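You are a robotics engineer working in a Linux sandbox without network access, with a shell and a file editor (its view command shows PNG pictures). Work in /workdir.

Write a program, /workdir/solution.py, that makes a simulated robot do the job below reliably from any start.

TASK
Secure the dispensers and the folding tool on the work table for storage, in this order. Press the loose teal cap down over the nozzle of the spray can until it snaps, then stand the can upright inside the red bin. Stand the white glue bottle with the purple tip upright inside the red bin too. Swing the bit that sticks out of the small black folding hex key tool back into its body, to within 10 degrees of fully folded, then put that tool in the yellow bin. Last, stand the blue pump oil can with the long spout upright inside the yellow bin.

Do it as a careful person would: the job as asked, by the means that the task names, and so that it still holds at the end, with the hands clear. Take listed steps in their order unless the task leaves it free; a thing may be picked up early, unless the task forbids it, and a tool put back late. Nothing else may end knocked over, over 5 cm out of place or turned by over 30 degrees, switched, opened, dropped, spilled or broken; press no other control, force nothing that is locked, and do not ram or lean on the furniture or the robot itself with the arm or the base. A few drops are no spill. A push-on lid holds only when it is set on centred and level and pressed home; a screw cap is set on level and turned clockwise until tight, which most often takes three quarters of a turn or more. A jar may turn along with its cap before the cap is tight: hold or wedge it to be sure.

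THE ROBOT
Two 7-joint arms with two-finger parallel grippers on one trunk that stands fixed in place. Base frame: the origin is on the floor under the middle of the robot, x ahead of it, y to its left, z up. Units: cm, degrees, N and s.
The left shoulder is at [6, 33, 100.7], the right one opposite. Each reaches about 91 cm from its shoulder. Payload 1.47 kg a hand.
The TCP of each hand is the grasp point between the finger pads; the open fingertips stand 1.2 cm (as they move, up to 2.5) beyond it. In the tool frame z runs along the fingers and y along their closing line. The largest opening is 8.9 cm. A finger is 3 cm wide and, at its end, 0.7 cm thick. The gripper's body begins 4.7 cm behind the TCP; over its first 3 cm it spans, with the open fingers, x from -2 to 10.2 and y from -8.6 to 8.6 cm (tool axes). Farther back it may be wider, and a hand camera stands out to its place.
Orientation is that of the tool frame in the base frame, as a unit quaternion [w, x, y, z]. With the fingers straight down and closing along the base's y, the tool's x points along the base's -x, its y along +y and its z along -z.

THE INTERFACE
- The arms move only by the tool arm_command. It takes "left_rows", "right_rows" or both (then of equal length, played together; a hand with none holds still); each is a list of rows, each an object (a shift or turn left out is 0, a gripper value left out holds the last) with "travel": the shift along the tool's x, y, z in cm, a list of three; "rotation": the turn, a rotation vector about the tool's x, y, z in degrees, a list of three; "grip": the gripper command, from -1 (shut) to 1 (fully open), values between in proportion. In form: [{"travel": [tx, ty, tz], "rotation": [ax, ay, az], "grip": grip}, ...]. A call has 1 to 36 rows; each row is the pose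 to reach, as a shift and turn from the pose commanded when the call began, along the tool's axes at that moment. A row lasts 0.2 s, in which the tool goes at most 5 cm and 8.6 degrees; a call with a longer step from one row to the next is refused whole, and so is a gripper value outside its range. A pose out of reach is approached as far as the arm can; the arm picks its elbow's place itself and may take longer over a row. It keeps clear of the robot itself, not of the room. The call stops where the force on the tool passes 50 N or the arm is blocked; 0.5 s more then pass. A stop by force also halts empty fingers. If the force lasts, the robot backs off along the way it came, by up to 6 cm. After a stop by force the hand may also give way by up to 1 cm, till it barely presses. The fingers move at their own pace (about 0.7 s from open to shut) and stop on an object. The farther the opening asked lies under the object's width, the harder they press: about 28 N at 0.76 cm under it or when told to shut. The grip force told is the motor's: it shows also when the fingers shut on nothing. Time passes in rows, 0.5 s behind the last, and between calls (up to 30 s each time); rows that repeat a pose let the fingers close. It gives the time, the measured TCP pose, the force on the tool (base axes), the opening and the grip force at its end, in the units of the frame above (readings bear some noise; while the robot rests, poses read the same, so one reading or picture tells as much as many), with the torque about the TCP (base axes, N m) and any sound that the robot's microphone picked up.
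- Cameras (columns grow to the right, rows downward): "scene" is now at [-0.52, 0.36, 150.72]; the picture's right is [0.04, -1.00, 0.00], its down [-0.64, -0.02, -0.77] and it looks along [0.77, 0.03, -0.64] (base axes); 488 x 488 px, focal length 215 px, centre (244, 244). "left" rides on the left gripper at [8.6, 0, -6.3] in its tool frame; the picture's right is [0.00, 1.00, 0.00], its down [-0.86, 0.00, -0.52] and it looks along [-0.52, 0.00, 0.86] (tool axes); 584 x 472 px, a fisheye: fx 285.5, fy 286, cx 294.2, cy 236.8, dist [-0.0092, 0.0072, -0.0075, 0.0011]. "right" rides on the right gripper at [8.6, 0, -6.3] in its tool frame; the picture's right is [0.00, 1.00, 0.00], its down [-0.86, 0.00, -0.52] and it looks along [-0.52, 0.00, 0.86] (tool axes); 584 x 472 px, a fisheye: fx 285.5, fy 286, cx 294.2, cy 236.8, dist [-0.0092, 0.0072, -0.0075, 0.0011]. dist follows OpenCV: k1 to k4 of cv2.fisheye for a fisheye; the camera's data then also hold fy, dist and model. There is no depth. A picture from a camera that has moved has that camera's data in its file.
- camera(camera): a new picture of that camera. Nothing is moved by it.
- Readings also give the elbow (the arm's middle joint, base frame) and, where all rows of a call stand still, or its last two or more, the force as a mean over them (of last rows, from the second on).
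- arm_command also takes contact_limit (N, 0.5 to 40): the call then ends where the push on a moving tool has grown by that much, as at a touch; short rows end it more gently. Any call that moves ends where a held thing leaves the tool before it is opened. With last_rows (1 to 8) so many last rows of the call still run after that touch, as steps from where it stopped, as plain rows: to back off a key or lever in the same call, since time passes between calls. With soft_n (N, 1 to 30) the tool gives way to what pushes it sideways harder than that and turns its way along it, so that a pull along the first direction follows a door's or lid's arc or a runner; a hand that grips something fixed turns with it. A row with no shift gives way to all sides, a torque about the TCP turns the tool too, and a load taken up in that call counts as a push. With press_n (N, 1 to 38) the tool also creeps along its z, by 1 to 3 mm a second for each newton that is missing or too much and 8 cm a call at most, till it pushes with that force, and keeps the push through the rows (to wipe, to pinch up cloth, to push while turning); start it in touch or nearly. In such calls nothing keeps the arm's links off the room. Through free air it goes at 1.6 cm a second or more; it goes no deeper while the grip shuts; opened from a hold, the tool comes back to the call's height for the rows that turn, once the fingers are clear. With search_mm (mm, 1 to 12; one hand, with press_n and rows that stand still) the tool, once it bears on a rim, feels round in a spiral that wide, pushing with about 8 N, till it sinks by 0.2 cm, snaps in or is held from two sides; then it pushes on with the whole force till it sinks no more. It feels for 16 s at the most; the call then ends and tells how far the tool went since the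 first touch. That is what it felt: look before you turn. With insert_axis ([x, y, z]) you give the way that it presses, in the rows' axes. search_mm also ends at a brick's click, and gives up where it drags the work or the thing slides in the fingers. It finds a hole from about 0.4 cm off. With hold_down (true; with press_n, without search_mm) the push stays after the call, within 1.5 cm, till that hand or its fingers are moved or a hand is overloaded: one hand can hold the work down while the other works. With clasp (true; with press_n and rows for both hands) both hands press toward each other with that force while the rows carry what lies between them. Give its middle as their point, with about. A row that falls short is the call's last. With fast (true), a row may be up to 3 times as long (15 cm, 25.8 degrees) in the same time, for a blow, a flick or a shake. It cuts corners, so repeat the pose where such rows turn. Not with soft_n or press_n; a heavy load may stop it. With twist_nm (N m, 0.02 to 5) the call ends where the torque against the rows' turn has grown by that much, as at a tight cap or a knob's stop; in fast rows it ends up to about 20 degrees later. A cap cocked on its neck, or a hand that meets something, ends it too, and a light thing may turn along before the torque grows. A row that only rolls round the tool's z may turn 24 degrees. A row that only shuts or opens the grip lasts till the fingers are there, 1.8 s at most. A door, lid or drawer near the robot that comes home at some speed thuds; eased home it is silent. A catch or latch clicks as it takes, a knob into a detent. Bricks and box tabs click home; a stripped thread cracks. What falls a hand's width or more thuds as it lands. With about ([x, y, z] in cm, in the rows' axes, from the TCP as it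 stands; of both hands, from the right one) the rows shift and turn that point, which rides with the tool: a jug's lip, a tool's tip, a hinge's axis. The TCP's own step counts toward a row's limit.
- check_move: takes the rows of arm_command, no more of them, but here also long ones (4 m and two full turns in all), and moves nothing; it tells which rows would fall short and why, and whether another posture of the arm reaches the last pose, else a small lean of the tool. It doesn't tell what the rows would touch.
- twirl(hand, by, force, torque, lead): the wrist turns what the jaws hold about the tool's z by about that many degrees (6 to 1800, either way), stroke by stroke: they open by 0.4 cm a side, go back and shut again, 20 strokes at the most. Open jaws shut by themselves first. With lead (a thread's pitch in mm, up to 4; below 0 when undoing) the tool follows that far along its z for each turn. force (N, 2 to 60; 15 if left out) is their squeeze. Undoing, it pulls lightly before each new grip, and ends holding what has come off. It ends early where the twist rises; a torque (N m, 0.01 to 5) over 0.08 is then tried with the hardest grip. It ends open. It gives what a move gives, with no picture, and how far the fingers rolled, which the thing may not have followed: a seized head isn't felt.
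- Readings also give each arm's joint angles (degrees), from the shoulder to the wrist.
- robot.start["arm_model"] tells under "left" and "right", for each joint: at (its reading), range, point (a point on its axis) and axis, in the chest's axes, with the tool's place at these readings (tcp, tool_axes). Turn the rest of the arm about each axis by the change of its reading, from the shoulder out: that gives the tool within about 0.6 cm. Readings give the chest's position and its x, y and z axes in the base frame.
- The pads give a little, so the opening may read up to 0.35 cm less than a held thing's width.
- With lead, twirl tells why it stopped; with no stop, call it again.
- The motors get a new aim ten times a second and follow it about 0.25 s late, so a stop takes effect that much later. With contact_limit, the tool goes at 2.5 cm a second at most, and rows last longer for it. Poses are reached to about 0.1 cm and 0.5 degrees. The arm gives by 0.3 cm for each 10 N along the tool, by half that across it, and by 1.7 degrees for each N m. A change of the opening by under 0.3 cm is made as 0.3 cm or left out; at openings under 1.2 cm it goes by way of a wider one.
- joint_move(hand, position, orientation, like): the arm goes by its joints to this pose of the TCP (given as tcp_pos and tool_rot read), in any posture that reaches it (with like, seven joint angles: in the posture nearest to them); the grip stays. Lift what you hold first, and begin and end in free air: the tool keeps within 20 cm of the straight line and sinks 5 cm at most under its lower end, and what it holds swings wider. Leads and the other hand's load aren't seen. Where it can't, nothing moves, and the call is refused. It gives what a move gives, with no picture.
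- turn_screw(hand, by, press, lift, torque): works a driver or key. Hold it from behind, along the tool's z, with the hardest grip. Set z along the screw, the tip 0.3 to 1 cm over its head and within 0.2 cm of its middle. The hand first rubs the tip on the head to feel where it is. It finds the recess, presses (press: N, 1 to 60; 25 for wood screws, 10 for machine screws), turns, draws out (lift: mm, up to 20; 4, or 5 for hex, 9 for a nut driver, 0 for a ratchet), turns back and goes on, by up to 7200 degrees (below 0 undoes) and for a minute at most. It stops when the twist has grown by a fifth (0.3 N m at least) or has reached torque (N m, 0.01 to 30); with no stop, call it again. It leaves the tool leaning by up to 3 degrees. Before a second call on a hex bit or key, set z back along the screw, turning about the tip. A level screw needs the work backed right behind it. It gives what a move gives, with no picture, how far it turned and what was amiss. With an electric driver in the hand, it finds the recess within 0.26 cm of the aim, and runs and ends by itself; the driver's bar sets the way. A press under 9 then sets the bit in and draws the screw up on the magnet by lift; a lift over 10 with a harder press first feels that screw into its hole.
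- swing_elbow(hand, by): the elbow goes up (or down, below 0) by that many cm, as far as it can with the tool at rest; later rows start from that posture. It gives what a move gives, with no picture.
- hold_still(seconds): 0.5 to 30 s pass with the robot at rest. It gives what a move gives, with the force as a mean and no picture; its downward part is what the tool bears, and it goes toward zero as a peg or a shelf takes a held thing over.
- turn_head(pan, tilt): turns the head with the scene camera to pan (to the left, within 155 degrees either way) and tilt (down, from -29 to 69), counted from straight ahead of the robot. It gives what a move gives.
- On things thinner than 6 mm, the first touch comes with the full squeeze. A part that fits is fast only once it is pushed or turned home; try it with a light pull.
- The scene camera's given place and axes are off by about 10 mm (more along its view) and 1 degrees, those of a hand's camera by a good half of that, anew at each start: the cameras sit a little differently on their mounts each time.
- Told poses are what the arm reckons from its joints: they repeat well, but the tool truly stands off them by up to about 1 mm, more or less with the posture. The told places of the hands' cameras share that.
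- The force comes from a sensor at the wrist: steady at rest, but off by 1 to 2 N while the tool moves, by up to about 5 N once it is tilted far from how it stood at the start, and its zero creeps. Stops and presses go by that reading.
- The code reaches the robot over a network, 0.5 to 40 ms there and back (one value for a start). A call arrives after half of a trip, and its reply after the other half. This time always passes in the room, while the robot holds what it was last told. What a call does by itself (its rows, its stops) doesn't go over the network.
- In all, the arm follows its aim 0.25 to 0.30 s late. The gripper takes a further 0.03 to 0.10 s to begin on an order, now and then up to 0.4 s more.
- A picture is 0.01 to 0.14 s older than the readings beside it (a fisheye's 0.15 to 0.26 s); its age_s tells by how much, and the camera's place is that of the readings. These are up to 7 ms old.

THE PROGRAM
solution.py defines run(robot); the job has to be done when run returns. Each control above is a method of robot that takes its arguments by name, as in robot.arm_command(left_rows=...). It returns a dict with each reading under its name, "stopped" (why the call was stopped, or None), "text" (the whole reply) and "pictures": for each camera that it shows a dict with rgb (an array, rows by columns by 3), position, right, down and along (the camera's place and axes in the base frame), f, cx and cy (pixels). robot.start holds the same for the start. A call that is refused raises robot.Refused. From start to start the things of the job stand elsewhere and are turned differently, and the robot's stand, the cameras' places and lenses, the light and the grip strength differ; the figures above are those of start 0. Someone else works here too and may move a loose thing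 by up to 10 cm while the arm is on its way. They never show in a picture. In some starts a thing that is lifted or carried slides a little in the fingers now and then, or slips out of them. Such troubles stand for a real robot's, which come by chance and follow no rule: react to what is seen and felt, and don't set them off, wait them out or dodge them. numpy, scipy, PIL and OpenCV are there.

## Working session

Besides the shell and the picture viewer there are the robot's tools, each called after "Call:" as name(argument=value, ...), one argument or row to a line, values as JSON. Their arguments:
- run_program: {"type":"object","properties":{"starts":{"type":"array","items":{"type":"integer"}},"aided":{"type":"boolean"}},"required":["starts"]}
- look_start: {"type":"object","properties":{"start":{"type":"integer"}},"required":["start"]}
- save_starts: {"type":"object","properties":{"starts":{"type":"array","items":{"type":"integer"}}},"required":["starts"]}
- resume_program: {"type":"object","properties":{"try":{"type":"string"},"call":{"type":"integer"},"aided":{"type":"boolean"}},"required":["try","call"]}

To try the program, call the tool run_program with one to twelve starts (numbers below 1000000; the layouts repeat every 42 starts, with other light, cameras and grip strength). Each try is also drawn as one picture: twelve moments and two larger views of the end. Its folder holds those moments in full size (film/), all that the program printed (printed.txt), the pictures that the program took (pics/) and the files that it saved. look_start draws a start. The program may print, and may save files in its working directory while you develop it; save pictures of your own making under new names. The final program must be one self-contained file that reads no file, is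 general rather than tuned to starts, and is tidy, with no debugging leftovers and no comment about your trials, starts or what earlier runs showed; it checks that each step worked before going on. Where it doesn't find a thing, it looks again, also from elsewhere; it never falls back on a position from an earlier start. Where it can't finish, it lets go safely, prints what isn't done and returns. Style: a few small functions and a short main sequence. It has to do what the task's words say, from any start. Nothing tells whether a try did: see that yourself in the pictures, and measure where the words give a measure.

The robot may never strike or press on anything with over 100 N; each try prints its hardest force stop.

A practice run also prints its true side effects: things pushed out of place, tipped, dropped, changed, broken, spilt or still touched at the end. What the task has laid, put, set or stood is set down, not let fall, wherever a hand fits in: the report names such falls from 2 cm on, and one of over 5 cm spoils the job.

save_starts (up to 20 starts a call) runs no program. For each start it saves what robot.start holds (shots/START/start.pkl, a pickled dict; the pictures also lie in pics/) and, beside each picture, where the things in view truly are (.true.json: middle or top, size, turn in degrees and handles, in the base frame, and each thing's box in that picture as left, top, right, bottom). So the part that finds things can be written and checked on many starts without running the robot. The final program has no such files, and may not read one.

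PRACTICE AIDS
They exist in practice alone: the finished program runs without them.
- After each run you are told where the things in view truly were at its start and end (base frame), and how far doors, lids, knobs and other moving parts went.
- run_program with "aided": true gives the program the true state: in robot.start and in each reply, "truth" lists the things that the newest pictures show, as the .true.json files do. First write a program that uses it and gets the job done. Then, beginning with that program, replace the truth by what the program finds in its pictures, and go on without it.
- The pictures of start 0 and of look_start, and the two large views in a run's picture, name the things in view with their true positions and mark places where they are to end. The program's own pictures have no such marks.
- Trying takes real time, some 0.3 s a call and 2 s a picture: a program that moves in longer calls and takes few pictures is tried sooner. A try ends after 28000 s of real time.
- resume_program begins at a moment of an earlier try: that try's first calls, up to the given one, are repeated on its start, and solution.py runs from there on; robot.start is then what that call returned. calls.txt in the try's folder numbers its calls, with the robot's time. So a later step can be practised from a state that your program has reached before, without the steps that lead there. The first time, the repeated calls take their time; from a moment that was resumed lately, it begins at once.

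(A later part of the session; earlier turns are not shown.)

```bash
cd /workdir; wc -l src/*.py dev/*.py; cat src/a_head.py src/b_view.py src/c_hand.py
```

```text
   120 src/a_head.py
   364 src/b_view.py
    24 src/c_hand.py
    63 src/d_arm.py
    88 src/e_rig.py
   226 src/f_plan.py
   173 src/g_bench.py
   499 src/h_job.py
    13 dev/alltruth.py
    89 dev/base.py
    17 dev/benches.py
    63 dev/cal.py
    28 dev/colstat.py
    25 dev/dg.py
    45 dev/drop.py
    32 dev/drop2.py
    25 dev/drop3.py
    17 dev/drops.py
     5 dev/ed.py
    24 dev/lay.py
    28 dev/load.py
   100 dev/log.py
    12 dev/mont.py
    19 dev/rect.py
    18 dev/show.py
    18 dev/slips.py
    12 dev/summ.py
    11 dev/t1.py
    26 dev/t_bit.py
    23 dev/t_carve.py
    18 dev/t_fall.py
    19 dev/t_fall2.py
    30 dev/t_find.py
    23 dev/t_fold.py
     8 dev/t_map.py
    47 dev/t_oil.py
    31 dev/t_plan.py
    12 dev/t_rec.py
    23 dev/t_stand.py
     8 dev/t_sv.py
    17 dev/t_tool.py
    17 dev/t_tool2.py
    14 dev/t_up.py
     7 dev/tool_only.py
    15 dev/tooldata.py
    35 dev/x.py
  2531 total
"""Cap the spray can, fold the hex key tool and put four things away in two bins.

Lengths are in cm, angles in degrees; a pose is a 4 x 4 matrix in the base frame.
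"""
import contextlib
import functools
import itertools
from collections import namedtuple

import cv2
import numpy as np
from scipy.ndimage import binary_fill_holes, gaussian_filter
from scipy.optimize import least_squares
from scipy.spatial import ConvexHull
from scipy.spatial.transform import Rotation, Slerp


class Trouble(Exception):
    """A step did not work."""


# ---------------------------------------------------------------- geometry

def shift(x=0.0, y=0.0, z=0.0):
    pose = np.eye(4)
    pose[:3, 3] = x, y, z
    return pose


def turn(x=0.0, y=0.0, z=0.0):
    pose = np.eye(4)
    pose[:3, :3] = Rotation.from_rotvec([x, y, z], degrees=True).as_matrix()
    return pose


def place(pose, points):
    """Points given in the frame of a pose (or of a stack of poses), in the outer frame."""
    return np.asarray(points) @ np.swapaxes(pose[..., :3, :3], -1, -2) + pose[..., None, :3, 3]


def yaw_of(pose):
    return np.degrees(np.arctan2(pose[1, 0], pose[0, 0]))


def lean_of(pose):
    return np.degrees(np.arccos(np.clip(pose[..., 2, 2], -1, 1)))


def apart(a, b):
    return np.linalg.norm((a - b)[..., :3, 3], axis=-1)


def pointing(heading, tilt):
    """Fingers down, then raised by tilt toward heading, with the camera on the upper side."""
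    return turn(z=heading) @ turn(y=-tilt) @ turn(x=180)


def lathe(*profile):
    """Points of a round body, from (radius, height) pairs."""
    angles = np.radians(np.arange(0, 360, 7.5))
    return np.array([(r * np.cos(a), r * np.sin(a), z) for r, z in profile for a in angles])


def tube(a, b):
    """Points of a piece of the oil can's spout."""
    ball = lathe(*((.38 * np.cos(t), .38 * np.sin(t)) for t in np.linspace(-1.5, 1.5, 7)))[::4]
    return np.vstack([ball + a, ball + b])


def block(*levels):
    """Corners of a box, from (half length, half width, height) triples."""
    return np.array([(a * i, b * j, z) for a, b, z in levels for i in (-1, 1) for j in (-1, 1)])


# ---------------------------------------------------------------- what things look like
# A thing's frame lies in the middle of its foot. Its x points to a bin's low front, to the
# hex tool's hinge and to the oil can's handle.

HUES = {'red': (-14, 7, .55), 'wood': (7, 27, .33), 'brass': (27, 55, .3), 'yellow': (33, 55, .5),
        'teal': (155, 198, .25), 'blue': (208, 240, .28), 'purple': (255, 310, .28)}
CAP_SEAT = 13.0     # height of the cap's lower edge once it has snapped on
BIN_FLOOR = 0.4
ROUND = ('cap', 'can', 'capped can')
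TARGETS = {'cap': 'can', 'capped can': 'red bin', 'glue': 'red bin', 'tool': 'yellow bin',
           'oil can': 'yellow bin'}
HINGE = np.array([3.35, 0.0, 1.1])
SPOUT = np.array([(-1, 0, 14.7), (-2, 0, 16.1), (-4, 0, 17.4), (-6, 0, 17.9), (-8, 0, 18.2),
                  (-10, 0, 18.2), (-11.8, 0, 18.2)])
BIN = [block((11.4, 7.1, 0), (11.55, 7.25, 6.6)), block((.1, 7.1, 0), (.4, 7.4, 12.5)) - [11.3, 0, 0],
       *(block((11.4, .1, 0), (11.7, .4, 12.5)) + [0, y, 0] for y in (-7, 7))]
SHOULDER = np.vstack([lathe((1.4, 12.9)), *(lathe((2.1, 7.5), (2.1, 9.3)) + [x, 0, 0] for x in (-1.2, 1.2))])
CAP = lathe((3.28, 0), (3.2, 4.35), (3.0, 4.6))

# Convex parts, each with its colour.
OUTLINES = {
    'cap': [('teal', CAP)],
    'can': [('tin', lathe((3.3, .2), (3.3, 12.6), (2.7, 13.6), (1.6, 14.6)))],
    'capped can': [('teal', CAP + [0, 0, CAP_SEAT]), ('pale', lathe((3.3, .2), (3.3, CAP_SEAT)))],
    'glue': [('purple', lathe((1.5, 13), (1.5, 14.7), (.2, 16.8))), ('pale', SHOULDER)],
    'tool': [('grey', block((3.6, 1.95, .7), (3.6, 1.95, 1.8)))],
    'tool on edge': [('grey', block((3.7, .95, .2), (3.7, .95, 3.9)))],
    'oil can': [('blue', lathe((3.9, .2), (3.9, 7), (2, 9.3))),
                ('brass', lathe((1.95, 9.4), (1.95, 11.1))),
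                ('brass', tube(*SPOUT[:2])), ('brass', tube(*SPOUT[3::2]))],
    'red bin': [('red', part) for part in BIN],
    'yellow bin': [('yellow', part) for part in BIN],
}
BANDS = {'capped can': [('teal', lathe((3.3, .6), (3.3, 1.9)))]}     # they tell which way a thing lies
# Level cuts (colour, height, half length, half width); a cut as long as it is wide is round.
CUTS = {
    'cap': [('teal', .5, 3.2, 3.2), ('teal', 4.3, 3.2, 3.2)],
    'can': [('tin', 3, 3.2, 3.2), ('tin', 7, 3.2, 3.2), ('tin', 11, 3.2, 3.2), ('pale', 14, 2, 2)],
    'capped can': [('pale', 5, 3.2, 3.2), ('teal', 13.5, 3.2, 3.2), ('teal', 17.3, 3.2, 3.2)],
    'glue': [('purple', 13, 1.5, 1.5), ('purple', 14.6, 1.5, 1.5)],
    'tool': [('grey', 1.2, 3.8, 2), ('dark', 1.2, 3.8, 2)],
    'tool on edge': [('grey', 1, 3.8, 1.1), ('grey', 3.4, 3.8, 1.1)],
    'oil can': [('blue', 1, 3.8, 3.8), ('blue', 6.5, 3.8, 3.8)],
    'red bin': [('red', .5, 11.4, 7.1), ('red', 12, 11.7, 7.4)],
    'yellow bin': [('yellow', .5, 11.4, 7.1), ('yellow', 12, 11.7, 7.4)],
}


# ---------------------------------------------------------------- pictures

class View:
    """A picture of a hand's fisheye camera, with its colour masks."""

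    def __init__(self, picture, mount, opening, load=None):
        self.picture = picture
        self.focal = np.array([picture['f'], picture['fy']])
        self.centre = np.array([picture['cx'], picture['cy']])
        axes = np.column_stack([picture[key] for key in ('right', 'down', 'along')])
        self.told = shift(*picture['position'])
        self.told[:3, :3] = Rotation.from_matrix(axes).as_matrix()
        self.remount(mount)
        self.rgb = cv2.GaussianBlur(picture['rgb'].astype(np.float32) / 255, (0, 0), .7)
        self.seen = self.unhidden(opening, load)
        self.masks = self.colours()

    def remount(self, mount):
        """Correct the told camera pose by the mount's error (a shift and a turn)."""
        self.pose = self.told @ shift(*mount[:3]) @ turn(*mount[3:])
        self.origin = self.pose[:3, 3]

    def bend(self, angle):
        return angle * np.polyval([*self.picture['dist'][::-1], 1], angle ** 2)

    def lens(self, local):
        radius = np.hypot(local[..., 0], local[..., 1]) + 1e-9
        angle = np.minimum(np.arctan2(radius, local[..., 2]), 1.5)
        return local[..., :2] * (self.bend(angle) / radius)[..., None] * self.focal + self.centre - .5

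    def project(self, points):
        return self.lens((points - self.origin) @ self.pose[:3, :3])

    def rays(self, pixels):
        flat = (pixels + .5 - self.centre) / self.focal
        radius = np.linalg.norm(flat, axis=-1, keepdims=True) + 1e-9
        angles = np.linspace(0, 1.5, 600)
        angle = np.interp(radius, self.bend(angles), angles)
        return np.concatenate([flat / radius * np.sin(angle), np.cos(angle)], -1) @ self.pose[:3, :3].T

    def unhidden(self, opening, load):
        """Where the picture shows neither the lens's rim nor the hand or the points of its load."""
        rows, columns = self.rgb.shape[:2]
        seen = np.zeros((rows, columns), np.float32)
        cv2.circle(seen, tuple(int(c) for c in self.centre), 290, 1, -1)
        seen[int(.87 * rows):] = 0
        camera = shift(8.65, 0, -6.3) @ turn(y=-31.2) @ turn(z=90)
        for part in [*hand_parts(opening)[:6], *([] if load is None else [load])]:
            pixels = self.lens(place(np.linalg.inv(camera), part)).astype(np.int32)
            cv2.fillConvexPoly(seen, cv2.convexHull(pixels), 0)
        return cv2.erode(seen, np.ones((19, 29), np.uint8))

    def colours(self):
        hue, saturation, value = cv2.split(cv2.cvtColor(self.rgb, cv2.COLOR_RGB2HSV))
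        hue = (hue + 40) % 360 - 40
        masks = {name: (hue > low) & (hue <= high) & (saturation > least) & (value > .06)
                 for name, (low, high, least) in HUES.items()}
        level, depth = (np.median(x[masks['wood']]) if masks['wood'].any() else .5 for x in (value, saturation))
        in_bin, tint, light = (cv2.medianBlur(np.uint8(255 * x), 91) / 255
                               for x in (masks['yellow'], saturation, value))
        tinted = (in_bin > 0) & ((value < .58 * light) | (saturation < .72 * tint))
        masks['grey'] = (saturation < .33) | (value < .3 * level) | tinted
        masks['dark'] = (saturation < .42) & (value < .7 * level) | tinted & (value < light)
        masks['pale'] = (saturation < .72 * depth) & (value > .6 * level)
        masks['tin'] = masks['pale'] | masks['teal']
        return {name: mask * self.seen for name, mask in masks.items()}


def sample(image, pixels):
    pixels = pixels.astype(np.float32)
    return cv2.remap(image, pixels[..., 0], pixels[..., 1], cv2.INTER_LINEAR)


def share(views, colour, points):
    """For a 2-D array of points: in what share of the views each has this colour."""
    hits, seen = 0, .2
    for view in views:
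        pixels = view.project(points)
        hits = hits + sample(view.masks[colour], pixels)
        seen = seen + sample(view.seen, pixels)
    return hits / seen


def matches(views):
    """Pairs of views with the pixels that show the same spots."""
    sift = cv2.SIFT_create(2500, contrastThreshold=.015, enable_precise_upscale=True)
    features = []
    for view in views:
        grey = cv2.createCLAHE(3, (6, 6)).apply(cv2.cvtColor(view.picture['rgb'], cv2.COLOR_RGB2GRAY))
        keys, marks = sift.detectAndCompute(grey, view.seen.astype(np.uint8))
        features.append((view, np.array([key.pt for key in keys]), marks))
    for (a, at_a, marks_a), (b, at_b, marks_b) in itertools.combinations(features, 2):
        good = [(m.queryIdx, m.trainIdx) for m, n in cv2.BFMatcher().knnMatch(marks_a, marks_b, k=2)
                if m.distance < .75 * n.distance]
        if len(good) > 5:
            i, j = np.transpose(good)
            _, miss, far = triangulate(a, b, at_a[i], at_b[j])
            keep = (abs(miss) < 12) & (far > 12) & (far < 150)
            yield a, b, at_a[i[keep]], at_b[j[keep]]


def triangulate(a, b, pixels_a, pixels_b):
    """Where rays meet, by how many pixels they miss each other, and how far away."""
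    ray_a, ray_b, base = a.rays(pixels_a), b.rays(pixels_b), b.origin - a.origin
    normal = np.cross(ray_a, ray_b)
    square = (normal ** 2).sum(1) + 1e-9
    far_a = (np.cross(base, ray_b) * normal).sum(1) / square
    far_b = (np.cross(base, ray_a) * normal).sum(1) / square
    points = (a.origin + ray_a * far_a[:, None] + b.origin + ray_b * far_b[:, None]) / 2
    miss = normal @ base / np.sqrt(square) / np.hypot(far_a, far_b) * a.focal[0]
    return points, miss, np.minimum(far_a, far_b)


def calibrate(views):
    """The mount's error that makes one camera's views agree, and the spots they then show."""
    pairs = list(matches(views))

    def misses(mount):
        for view in views:
            view.remount(mount)
        return np.concatenate([triangulate(*pair)[1] for pair in pairs] + [mount / 2])

    mount = np.zeros(6)
    for scale in (2, .5):
        mount = least_squares(misses, mount, loss='cauchy', f_scale=scale).x
    agree = abs(misses(mount)[:-6]) < 1
    return mount, np.vstack([triangulate(*pair)[0] for pair in pairs])[agree]


def table_height(points):
    counts, edges = np.histogram(points[:, 2], np.arange(40, 100, .5))
    height = edges[np.argmax(np.convolve(counts, [1, 1, 1], 'same'))] + .25
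    for band in (1, .4):
        height = np.median(points[abs(points[:, 2] - height) < band, 2])
    return height


# ---------------------------------------------------------------- finding things

def stencil(length, width, yaw, cell):
    """Filters that take the mean of a cut's inside and of the rim round it."""
    half = int((np.hypot(length, width) + 2) / cell)
    x, y = np.mgrid[-half:half + 1, -half:half + 1] * cell
    c, s = np.cos(np.radians(yaw)), np.sin(np.radians(yaw))
    along, across = abs(c * x + s * y) - length, abs(c * y - s * x) - width
    out = np.hypot(x, y) - width if length == width else np.maximum(along, across)
    inside, rim = out < 0, (out > .3) & (out < 1.8)
    ends, sides = rim & (along > across), rim & (along <= across)
    return inside / inside.sum(), (ends / ends.sum() + sides / sides.sum()) / 2


def search(name, views, height, area, taken):
    """Upright poses in an area (x from, x to, y from, y to) that suit the views, the best first."""
    cell, solid = (.8, 4) if 'bin' in name else (.4, 0)
    x, y = np.meshgrid(np.arange(*area[:2], cell), np.arange(*area[2:], cell), indexing='ij')
    cuts = [(*(share(views, tint, np.dstack([x, y, 0 * x + height + z])) for tint in (colour, 'wood')), size)
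            for colour, z, *size in CUTS[name]]

    def score(yaw, own, table, size):
        inside, rim = stencil(*size, yaw, cell)
        return cv2.filter2D(own, -1, inside - rim) - solid * cv2.filter2D(table, -1, inside)

    yaws = np.arange(0, 180 if 'tool' in name or 'bin' in name else 1, 6)
    scores = np.array([sum(score(yaw, *cut) for cut in cuts) for yaw in yaws])
    for pose in taken:
        scores[:, np.hypot(x - pose[0, 3], y - pose[1, 3]) < 4.5] = -np.inf
    least = scores.max() - .5 * abs(scores.max())
    for _ in range(4):
        k, i, j = np.unravel_index(np.argmax(scores), scores.shape)
        if scores[k, i, j] >= least:
            yield shift(x[i, j], y[i, j], height) @ turn(z=yaws[k])
        alike = abs((yaws - yaws[k] + 90) % 180 - 90) < 45
        scores[alike[:, None, None] & (np.hypot(x - x[i, j], y - y[i, j]) < 5)] = -np.inf


def blobs(views, colour, radius, height, area):
    """The middles of the blobs of a colour and size over an area, the plainest first."""
    points = np.moveaxis(np.mgrid[area[0]:area[1], area[2]:area[3], height + 1:height + 19], 0, -1)
    own = share(views, colour, points.reshape(len(points), -1, 3)).reshape(points.shape[:3]) ** 3
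    scores = gaussian_filter(own, radius / 2) - gaussian_filter(own, radius)
    for _ in range(3):
        middle = points.reshape(-1, 3)[np.argmax(scores)]
        scores[np.linalg.norm(points - middle, axis=3) < 6] = -1
        yield middle


def scatter(points, dice, count=70):
    """Random points just under the surface of a convex part."""
    faces = points[ConvexHull(points).simplices]
    sizes = np.linalg.norm(np.cross(faces[:, 1] - faces[:, 0], faces[:, 2] - faces[:, 0]), axis=1)
    chosen = dice.choice(faces, count, p=sizes / sizes.sum()) * dice.dirichlet([1, 1, 1], count)[..., None]
    return .95 * chosen.sum(1) + .05 * points.mean(0)


def search_fallen(name, views, height, area):
    """Leaning or lying poses in which a thing's parts cover their colours, found by random trials."""
    def score(poses):
        own = [share(views, tint, place(poses, points)).mean(1) for tint, points in parts]
        lowest = place(poses, foot)[..., 2].min(1)
        bare = share(views, 'wood', place(poses, foot)).mean(1)
        return own[0] + 1.5 * np.sqrt(own).mean(0) - bare / 3 - abs(lowest - height) / 15

    dice, (colour, first), foot = np.random.default_rng(0), OUTLINES[name][0], BULK[name][:48:3]
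    parts = [(tint, scatter(points, dice)) for tint, points in OUTLINES[name] + BANDS.get(name, [])]
    for middle in 2 * list(blobs(views, colour, np.ptp(first, axis=0).mean() / 2, height, area)):
        poses, centred = shift(*middle)[None], shift(*-first.mean(0))
        for reach, swing in (.8, 150), (.9, 30), (.7, 15), (.5, 8), (.3, 4), (.2, 2):
            steps = np.tile(np.eye(4), (3000, 1, 1))
            steps[:, :3, 3] = dice.normal(0, reach, (3000, 3))
            steps[:, :3, :3] = Rotation.from_rotvec(dice.normal(0, swing, (3000, 3)), degrees=True).as_matrix()
            poses = dice.choice(poses, 3000) @ steps
            poses = poses[np.argsort(-score(poses @ centred))[:40]]
        yield poses[0] @ centred


def contour(view, pose, points):
    """Evenly spread points of a convex part's outline, in the thing's own frame."""
    local = place(pose, points) - view.origin
    axes = np.linalg.svd(local.mean(0)[None])[2]
    flat = local @ axes.T
    corners = points[ConvexHull(flat[:, 1:] / flat[:, :1]).vertices]
    corners = np.vstack([corners, corners[:1]])
    run = np.r_[0, np.cumsum(np.linalg.norm(np.diff(corners, axis=0), axis=1))]
    return np.column_stack([np.interp(np.linspace(0, run[-1], 90, endpoint=False), run, column)
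                            for column in corners.T])


def outline(view, pose, parts):
    """Points of the outline that convex parts have together, their pixels and their normals there."""
    rims = np.array([contour(view, pose, points) for points in parts])
    pixels = view.project(place(pose, rims))
    normals = (np.roll(pixels, 1, 1) - np.roll(pixels, -1, 1))[..., ::-1] * [1, -1]
    normals /= np.linalg.norm(normals, axis=2, keepdims=True) + 1e-9
    normals *= np.sign(((pixels - pixels.mean(1, keepdims=True)) * normals).sum((1, 2), keepdims=True))
    covered = np.zeros(view.seen.shape, np.uint8)
    for polygon in pixels:
        cv2.fillPoly(covered, [polygon.round().astype(np.int32)], 1)
    outer = sample(covered, pixels + 2.5 * normals) == 0
    return rims[outer], pixels[outer], normals[outer]


def edges(view, pose, colour, parts, window):
    """Outline points, their normals in the picture and the colour's edge near each of them."""
    rim, pixels, normals = outline(view, pose, [points for tint, points in parts if tint == colour])
    steps = np.arange(-window - 3, window + 3.1, .5)
    lines = pixels[:, None] + steps[:, None] * normals[:, None]
    rgb, mask = sample(view.rgb, lines), sample(view.masks[colour], lines)
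    contrast = np.linalg.norm(rgb[:, 8:-4] - rgb[:, 4:-8], axis=2)
    border = np.clip(mask[:, :-12] - mask[:, 12:], 0, 1)
    best = np.argmax(contrast * (border + .1) * np.exp(-.5 * (steps[6:-6] / window) ** 2), axis=1)
    each = np.arange(len(rim))
    seen = sample(view.seen, lines).min(1) > .5
    keep = seen & (border[each, best] > .5)
    return rim[keep], normals[keep], lines[each, best + 6][keep], seen.sum()


def fit(parts, pose, views, free):
    """Move a pose along its free axes (0-2 shifts, 3-5 turns) onto the edges in the views.

    Gives the pose and the share of the visible outline that lies on an edge.
    """
    def moved(values):
        step = np.zeros(6)
        step[list(free)] = values
        return pose @ shift(*step[:3]) @ turn(*step[3:] * 10)

    def misses(values):
        trial = moved(values)
        return np.concatenate([((view.project(place(trial, rim)) - edge) * normals).sum(1)
                               for view, rim, normals, edge, _ in found] + [values])

    for window in (10, 6, 3, 2):
        found = [(view, *edges(view, pose, colour, parts, window)) for view in views for colour in dict(parts)]
        result = least_squares(misses, np.zeros(len(free)), loss='cauchy', f_scale=window / 3)
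        pose = moved(result.x)
    return pose, (abs(result.fun[:-len(free)]) < 2).sum() / (sum(part[-1] for part in found) + 20)


def bit_sign(views, pose):
    """How plainly the views show a thin line where the tool's bit would stick out."""
    x, y = np.mgrid[4.5:6.8:.15, -1.05:.66:.05]
    signs = []
    for view in views:
        pixels = view.project(place(pose, np.dstack([x, y, 0 * x + HINGE[2]])))
        light = np.log(sample(view.rgb, pixels) + .06)
        rise, fall = light[:, 7:-7] - light[:, :-14], light[:, 7:-7] - light[:, 14:]
        ridge = np.linalg.norm(np.minimum(abs(rise), abs(fall)) * (rise * fall > 0), axis=2)
        if sample(view.seen, pixels[:, 7:-7]).min() > .5:
            signs.append(np.median(ridge, 0).max())
    return np.mean(signs or [0])


def key_sign(views, pose, x):
    """How plainly the views show the stripes of the tool's keys across its top at x."""
    x, y = np.mgrid[x - .55:x + .55:.1, -1.3:1.31:.08]
    tops = [sample(view.rgb, view.project(place(pose, np.dstack([x, y, 0 * x + 1.7])))) for view in views]
    light = np.log(np.mean(tops, 3) + .05).mean(1)
    return np.std(light - gaussian_filter(light, (0, 5)), 1).mean()


def front_sign(view, pose, colour):
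    """How plainly a view shows a bin's front: its label from outside, its notch from inside."""
    z, y = np.meshgrid([2, 4.6, 9, 11], np.arange(-4.5, 4.6, .5), indexing='ij')
    pixels = view.project(place(pose, np.dstack([0 * y + 11.6, y, z])))
    foot, label, notch, top = sample(view.masks[colour], pixels)
    ahead = (np.linalg.inv(pose) @ view.pose)[0, 3] - 11.6
    signs = foot * notch * (1 - label) if ahead > 0 else label * (1 - notch) * (1 - top)
    return (signs * sample(view.seen, pixels).min(0)).mean() * min(abs(ahead) / 15, 1)


def facing(name, pose, views):
    """How well the views agree with the way that a thing is turned."""
    if 'tool' in name:
        return bit_sign(views, pose) + key_sign(views, pose, -2.6) + key_sign(views, pose, -1)
    if name == 'oil can':
        return share(views, 'brass', place(pose, np.linspace(SPOUT[:-1], SPOUT[1:], 4))).mean()
    if name == 'glue':
        ends, sides = share(views, 'pale', place(pose, [block((2.7, .7, 9.3)), block((.7, 2.7, 9.3))]))
        return (ends - sides).mean()
    return np.mean([front_sign(view, pose, name.split()[0]) for view in views])


def rolled(name, pose, views):
    """A pose turned about its own axis to where it suits the views best."""
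    return max((pose @ turn(z=yaw) for yaw in range(0, 360, 2)), key=lambda trial: facing(name, trial, views))


def recognise(name, views, height, area, taken, expected=None):
    """A thing's pose in the views, and the share of its outline that they show there."""
    def kept(pose):
        return 0 if expected is None else .05 * (angle(pose, expected) < 45) + .1 * (apart(pose, expected) < 2)

    def best(guesses):
        fits = [fit(OUTLINES[name], guess, views, free) for guess in guesses]
        return max(fits, key=lambda found: found[1] + kept(found[0]))

    free = (0, 1) if name in ROUND else (0, 1, 3, 4, 5) if name == 'oil can' else (0, 1, 5)
    guesses = list(search(name, views, height, area, taken))
    if name in ('oil can', 'glue'):
        guesses = [rolled(name, fit(OUTLINES[name][:1], guesses[0], views, (0, 1))[0], views)]
    pose, quality = best(guesses + [expected] * (expected is not None))
    if 'bin' in name:
        pose, quality = best(pose @ shift(x) @ turn(z=yaw) for x in (0, -2.5, 2.5) for yaw in (0, 180))
    if name not in (*ROUND, 'oil can'):
        pose = max(pose, pose @ turn(z=180), key=lambda p: facing(name, p, views) + kept(p))
    return pose, quality


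def recognise_fallen(name, views, height, area):
    """The same for a thing that may lean or lie."""
    if name == 'tool':
        pose, quality = recognise('tool on edge', views, height, area, [])
        return pose @ shift(0, 1.1, 2.05) @ turn(x=90), quality
    free, fits = range(5 if name in ROUND else 6), []
    for guess in search_fallen(name, views, height, area):
        fits.append(fit(OUTLINES[name], guess, views, free))
        if name == 'oil can':
            guess = rolled(name, fit(OUTLINES[name][:2], guess, views, range(5))[0], views)
        else:
            guess = fits[-1][0]
        fits.append(fit(OUTLINES[name], guess, views, free))
    return max(fits, key=lambda found: found[1])


def finger_reach(opening):
    """How far the fingertips stand beyond the TCP; they swing out as they shut."""
    return np.sqrt(5.5 ** 2 - (opening / 2 - .9) ** 2) - 3.0


def hand_parts(opening):
    """The hand as convex parts of eight corners each, in the tool frame; the fingers come first."""
    def level(x0, x1, y0, y1, z):
        return [(x0, y0, z), (x0, y1, z), (x1, y0, z), (x1, y1, z)]

    pad, tip, knee = opening / 2, finger_reach(opening), 5.6 + opening / 3
    finger = [level(-1.5, 1.5, pad, pad + .75, tip) + level(-1.5, 1.5, pad, pad + 1.6, tip - 1.6),
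              level(-1.5, 1.5, pad, pad + 1.6, tip - 1.6) + level(-1.5, 1.5, pad, pad + 1.8, tip - 4.6),
              level(-1.2, 1.2, pad, pad + 1.8, tip - 4.6) + level(-1.2, 1.2, 2, knee, tip - 7.2)]
    body = [level(-2.6, 2.7, -5, 5, -4.6) + level(-3, 3.2, -5.3, 5.3, -9.5),
            level(-3, 3.2, -5.3, 5.3, -9.5) + level(-3.8, 3.8, -4.4, 4.4, -15),
            level(-1.2, 1.2, -knee, knee, tip - 7.2) + level(-1.2, 1.2, -5.5, 5.5, -9.5),
            level(-6, -3, -2, 2, -8.1) + level(-6, -3, -2, 2, -12),
            level(8.8, 10, -1.8, 1.8, -6.2) + level(6.7, 11.4, -1.8, 1.8, -9.3),
            level(3, 10, -1.5, 1.5, -10.1) + level(3, 8, -1.5, 1.5, -12.5),
            level(-4.5, 4.5, -4.5, 4.5, -15) + level(-5.5, 5.5, -5.5, 5.5, -28)]
    return np.concatenate([finger, np.array(finger) * [1, -1, 1], body])
```

```bash
cd /workdir; cat src/d_arm.py src/e_rig.py
```

```text
@functools.cache
def hand_points(opening):
    """Points on the hand's skin, close enough together to test for collisions."""
    skin = []
    for part in hand_parts(opening):
        grid = part.reshape(2, 2, 2, 3)
        for axis in range(3):
            near, far = grid.take(0, axis), grid.take(1, axis)
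            grid = np.linspace(near, far, 2 + int(abs(far - near).max() / 1.2), axis=axis)
        skin += [grid.take([0, -1], axis).reshape(-1, 3) for axis in range(3)]
    return np.unique(np.vstack(skin).round(2), axis=0)


class Arm:
    """The kinematics of one arm, held with its elbow up."""

    def __init__(self, start, hand):
        model = start['arm_model'][hand]
        chest, tool = shift(*start['chest position']), shift(*model['tcp'])
        chest[:3, :3] = np.transpose(start['chest axes'])
        tool[:3, :3] = Rotation.from_matrix(np.transpose(model['tool_axes'])).as_matrix()
        self.at, self.tool = np.array(model['at']), chest @ tool
        self.points = place(chest, model['point'])
        self.axes = np.array(model['axis']) @ chest[:3, :3].T
        self.sign = np.sign(self.points[0, 1])

    def azimuth(self, pose):
        offset = pose[..., :3, 3] - self.points[0]
        return np.degrees(np.arctan2(offset[..., 1], offset[..., 0]))

    def forward(self, joints):
        """Tool poses and Jacobians for a stack of joint angles."""
        pose, points, axes = np.tile(np.eye(4), (len(joints), 1, 1)), [], []
        for point, axis, angles in zip(self.points, self.axes, (joints - self.at).T):
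            points.append(place(pose, [point])[:, 0])
            axes.append(pose[:, :3, :3] @ axis)
            step = np.tile(np.eye(4), (len(joints), 1, 1))
            step[:, :3, :3] = Rotation.from_rotvec(np.outer(angles, axis), degrees=True).as_matrix()
            step[:, :3, 3] = point - step[:, :3, :3] @ point
            pose = pose @ step
        pose = pose @ self.tool
        swing = np.cross(axes, pose[:, :3, 3] - np.array(points)) / 30
        return pose, np.concatenate([swing, axes], 2).transpose(1, 2, 0)

    def solve(self, poses):
        """Joint angles for a stack of poses, and their margin to stops and singular postures."""
        joints = np.tile([0., 20, 0, 100, 0, 70, 0], (len(poses), 1))
        joints[:, 0] = self.azimuth(poses) * self.axes[0, 2]
        for _ in range(24):
            now, jacobian = self.forward(joints)
            jacobian[:, :, 2] = 0
            twist = Rotation.from_matrix(poses[:, :3, :3] @ now[:, :3, :3].transpose(0, 2, 1))
            error = np.c_[(poses - now)[:, :3, 3] / 30, twist.as_rotvec()]
            normal = jacobian.transpose(0, 2, 1) @ jacobian + 1e-3 * np.eye(7)
            step = np.linalg.solve(normal, jacobian.transpose(0, 2, 1) @ error[..., None])[..., 0]
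            joints += np.degrees(step) / np.maximum(1, 2.5 * abs(step).max(1, keepdims=True))
        joints = (joints + 180) % 360 - 180
        j = joints.T
        margin = np.min([j[1] + 70, j[3] - 30, 160 - j[3], 110 - abs(j[4]), j[5] - 10, 150 - j[5],
                         172 - abs(j[6]), 2 * (22 + self.sign * poses[:, 1, 3])], 0)
        return joints, np.where(np.linalg.norm(error, axis=1) < .005, margin, -99)


# ---------------------------------------------------------------- moving

def angle(a, b):
    """By how much two poses, or stacks of poses, are turned against each other."""
    return np.degrees(np.arccos(np.clip(((a * b)[..., :3, :3].sum((-1, -2)) - 1) / 2, -1, 1)))


def mileage(poses):
    """How far along a way each of its poses lies; a turn of 1.7 degrees counts as a cm."""
    steps = np.maximum(apart(poses[1:], poses[:-1]), angle(poses[1:], poses[:-1]) / 1.7)
    return np.r_[0, np.cumsum(steps + 1e-5)]


def spread(poses, count):
    """So many evenly spaced poses on the straight ways from the first of the poses to the last."""
    marks, found = mileage(poses), np.tile(np.eye(4), (count, 1, 1))
    at = np.linspace(0, marks[-1], count)
    found[:, :3, :3] = Slerp(marks, Rotation.from_matrix(poses[:, :3, :3]))(at).as_matrix()
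    found[:, :3, 3] = np.transpose([np.interp(at, marks, line) for line in poses[:, :3, 3].T])
    return found


def path(poses, step=4.0):
    """Rows that lead through the poses, at most step cm apart."""
    poses = np.array(poses)
    return spread(poses, int(mileage(poses)[-1] / step) + 2)[1:]


class Hand:
    """One arm with its gripper and its camera."""

    def __init__(self, robot, side):
        self.robot, self.side, self.arm = robot, side, Arm(robot.start, side)
        self.mount, self.heard = np.zeros(6), ''
        self.load = None    # the name of what the hand holds, and its grasp
        self.sag = 0        # how much lower than gripped it may hang
        self.read(robot.start)

    def read(self, reply):
        w, *xyz = reply[self.side + '_tool_rot']
        self.pose = shift(*reply[self.side + '_tcp_pos'])
        self.pose[:3, :3] = Rotation.from_quat([*xyz, w]).as_matrix()
        self.opening, self.reply = reply[self.side + '_grip_width'], reply
        self.force = np.array(reply[self.side + '_ft_force'])
        self.heard += reply['text'].partition('heard:')[2]
        return reply['stopped']

    def command(self, rows, **options):
        return self.read(self.robot.arm_command(**{self.side + '_rows': rows}, **options))

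    def follow(self, rows, **options):
        """Go through the poses, one in each row; gives the reason if the arm was stopped."""
        for first in range(0, len(rows), 32):
            lead = path([self.pose, rows[first]], 4.5)[:-1]
            steps = np.linalg.inv(self.pose) @ np.concatenate([lead, rows[first:first + 32]])
            twists = Rotation.from_matrix(steps[:, :3, :3]).as_rotvec(degrees=True)
            stopped = self.command([{'travel': pose[:3, 3].tolist(), 'rotation': twist.tolist()}
                                    for pose, twist in zip(steps, twists)], **options)
            if stopped:
                return stopped

    def glide(self, *poses, step=4.0, **options):
        return self.follow(path([self.pose, *poses], step), **options)

    def swing(self, pose):
        """Go by the joints to a pose in free air."""
        *xyz, w = Rotation.from_matrix(pose[:3, :3]).as_quat()
        joints = self.arm.solve(pose[None])[0][0]
        try:
            return self.read(self.robot.joint_move(hand=self.side, position=pose[:3, 3].tolist(),
                                                   orientation=[w, *xyz], like=joints.tolist()))
        except self.robot.Refused:
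            way = self.arm.forward(np.linspace(self.reply[self.side + '_joint angles'], joints, 16))[0]
            way[:, 2, 3] = np.maximum(way[:, 2, 3], min(self.pose[2, 3], pose[2, 3]))
            return self.glide(*way[1:-1], pose)

    def grip(self, opening):
        self.command([{'grip': float(np.clip(opening / 8.89 * 2 - 1, -1, 1))}])

    def rest(self):
        self.read(self.robot.hold_still(seconds=.5))

    def look(self, hidden=None):
        self.rest()
        picture = self.robot.camera(camera=self.side)['pictures'][self.side]
        return View(picture, self.mount, self.opening, hidden)
```

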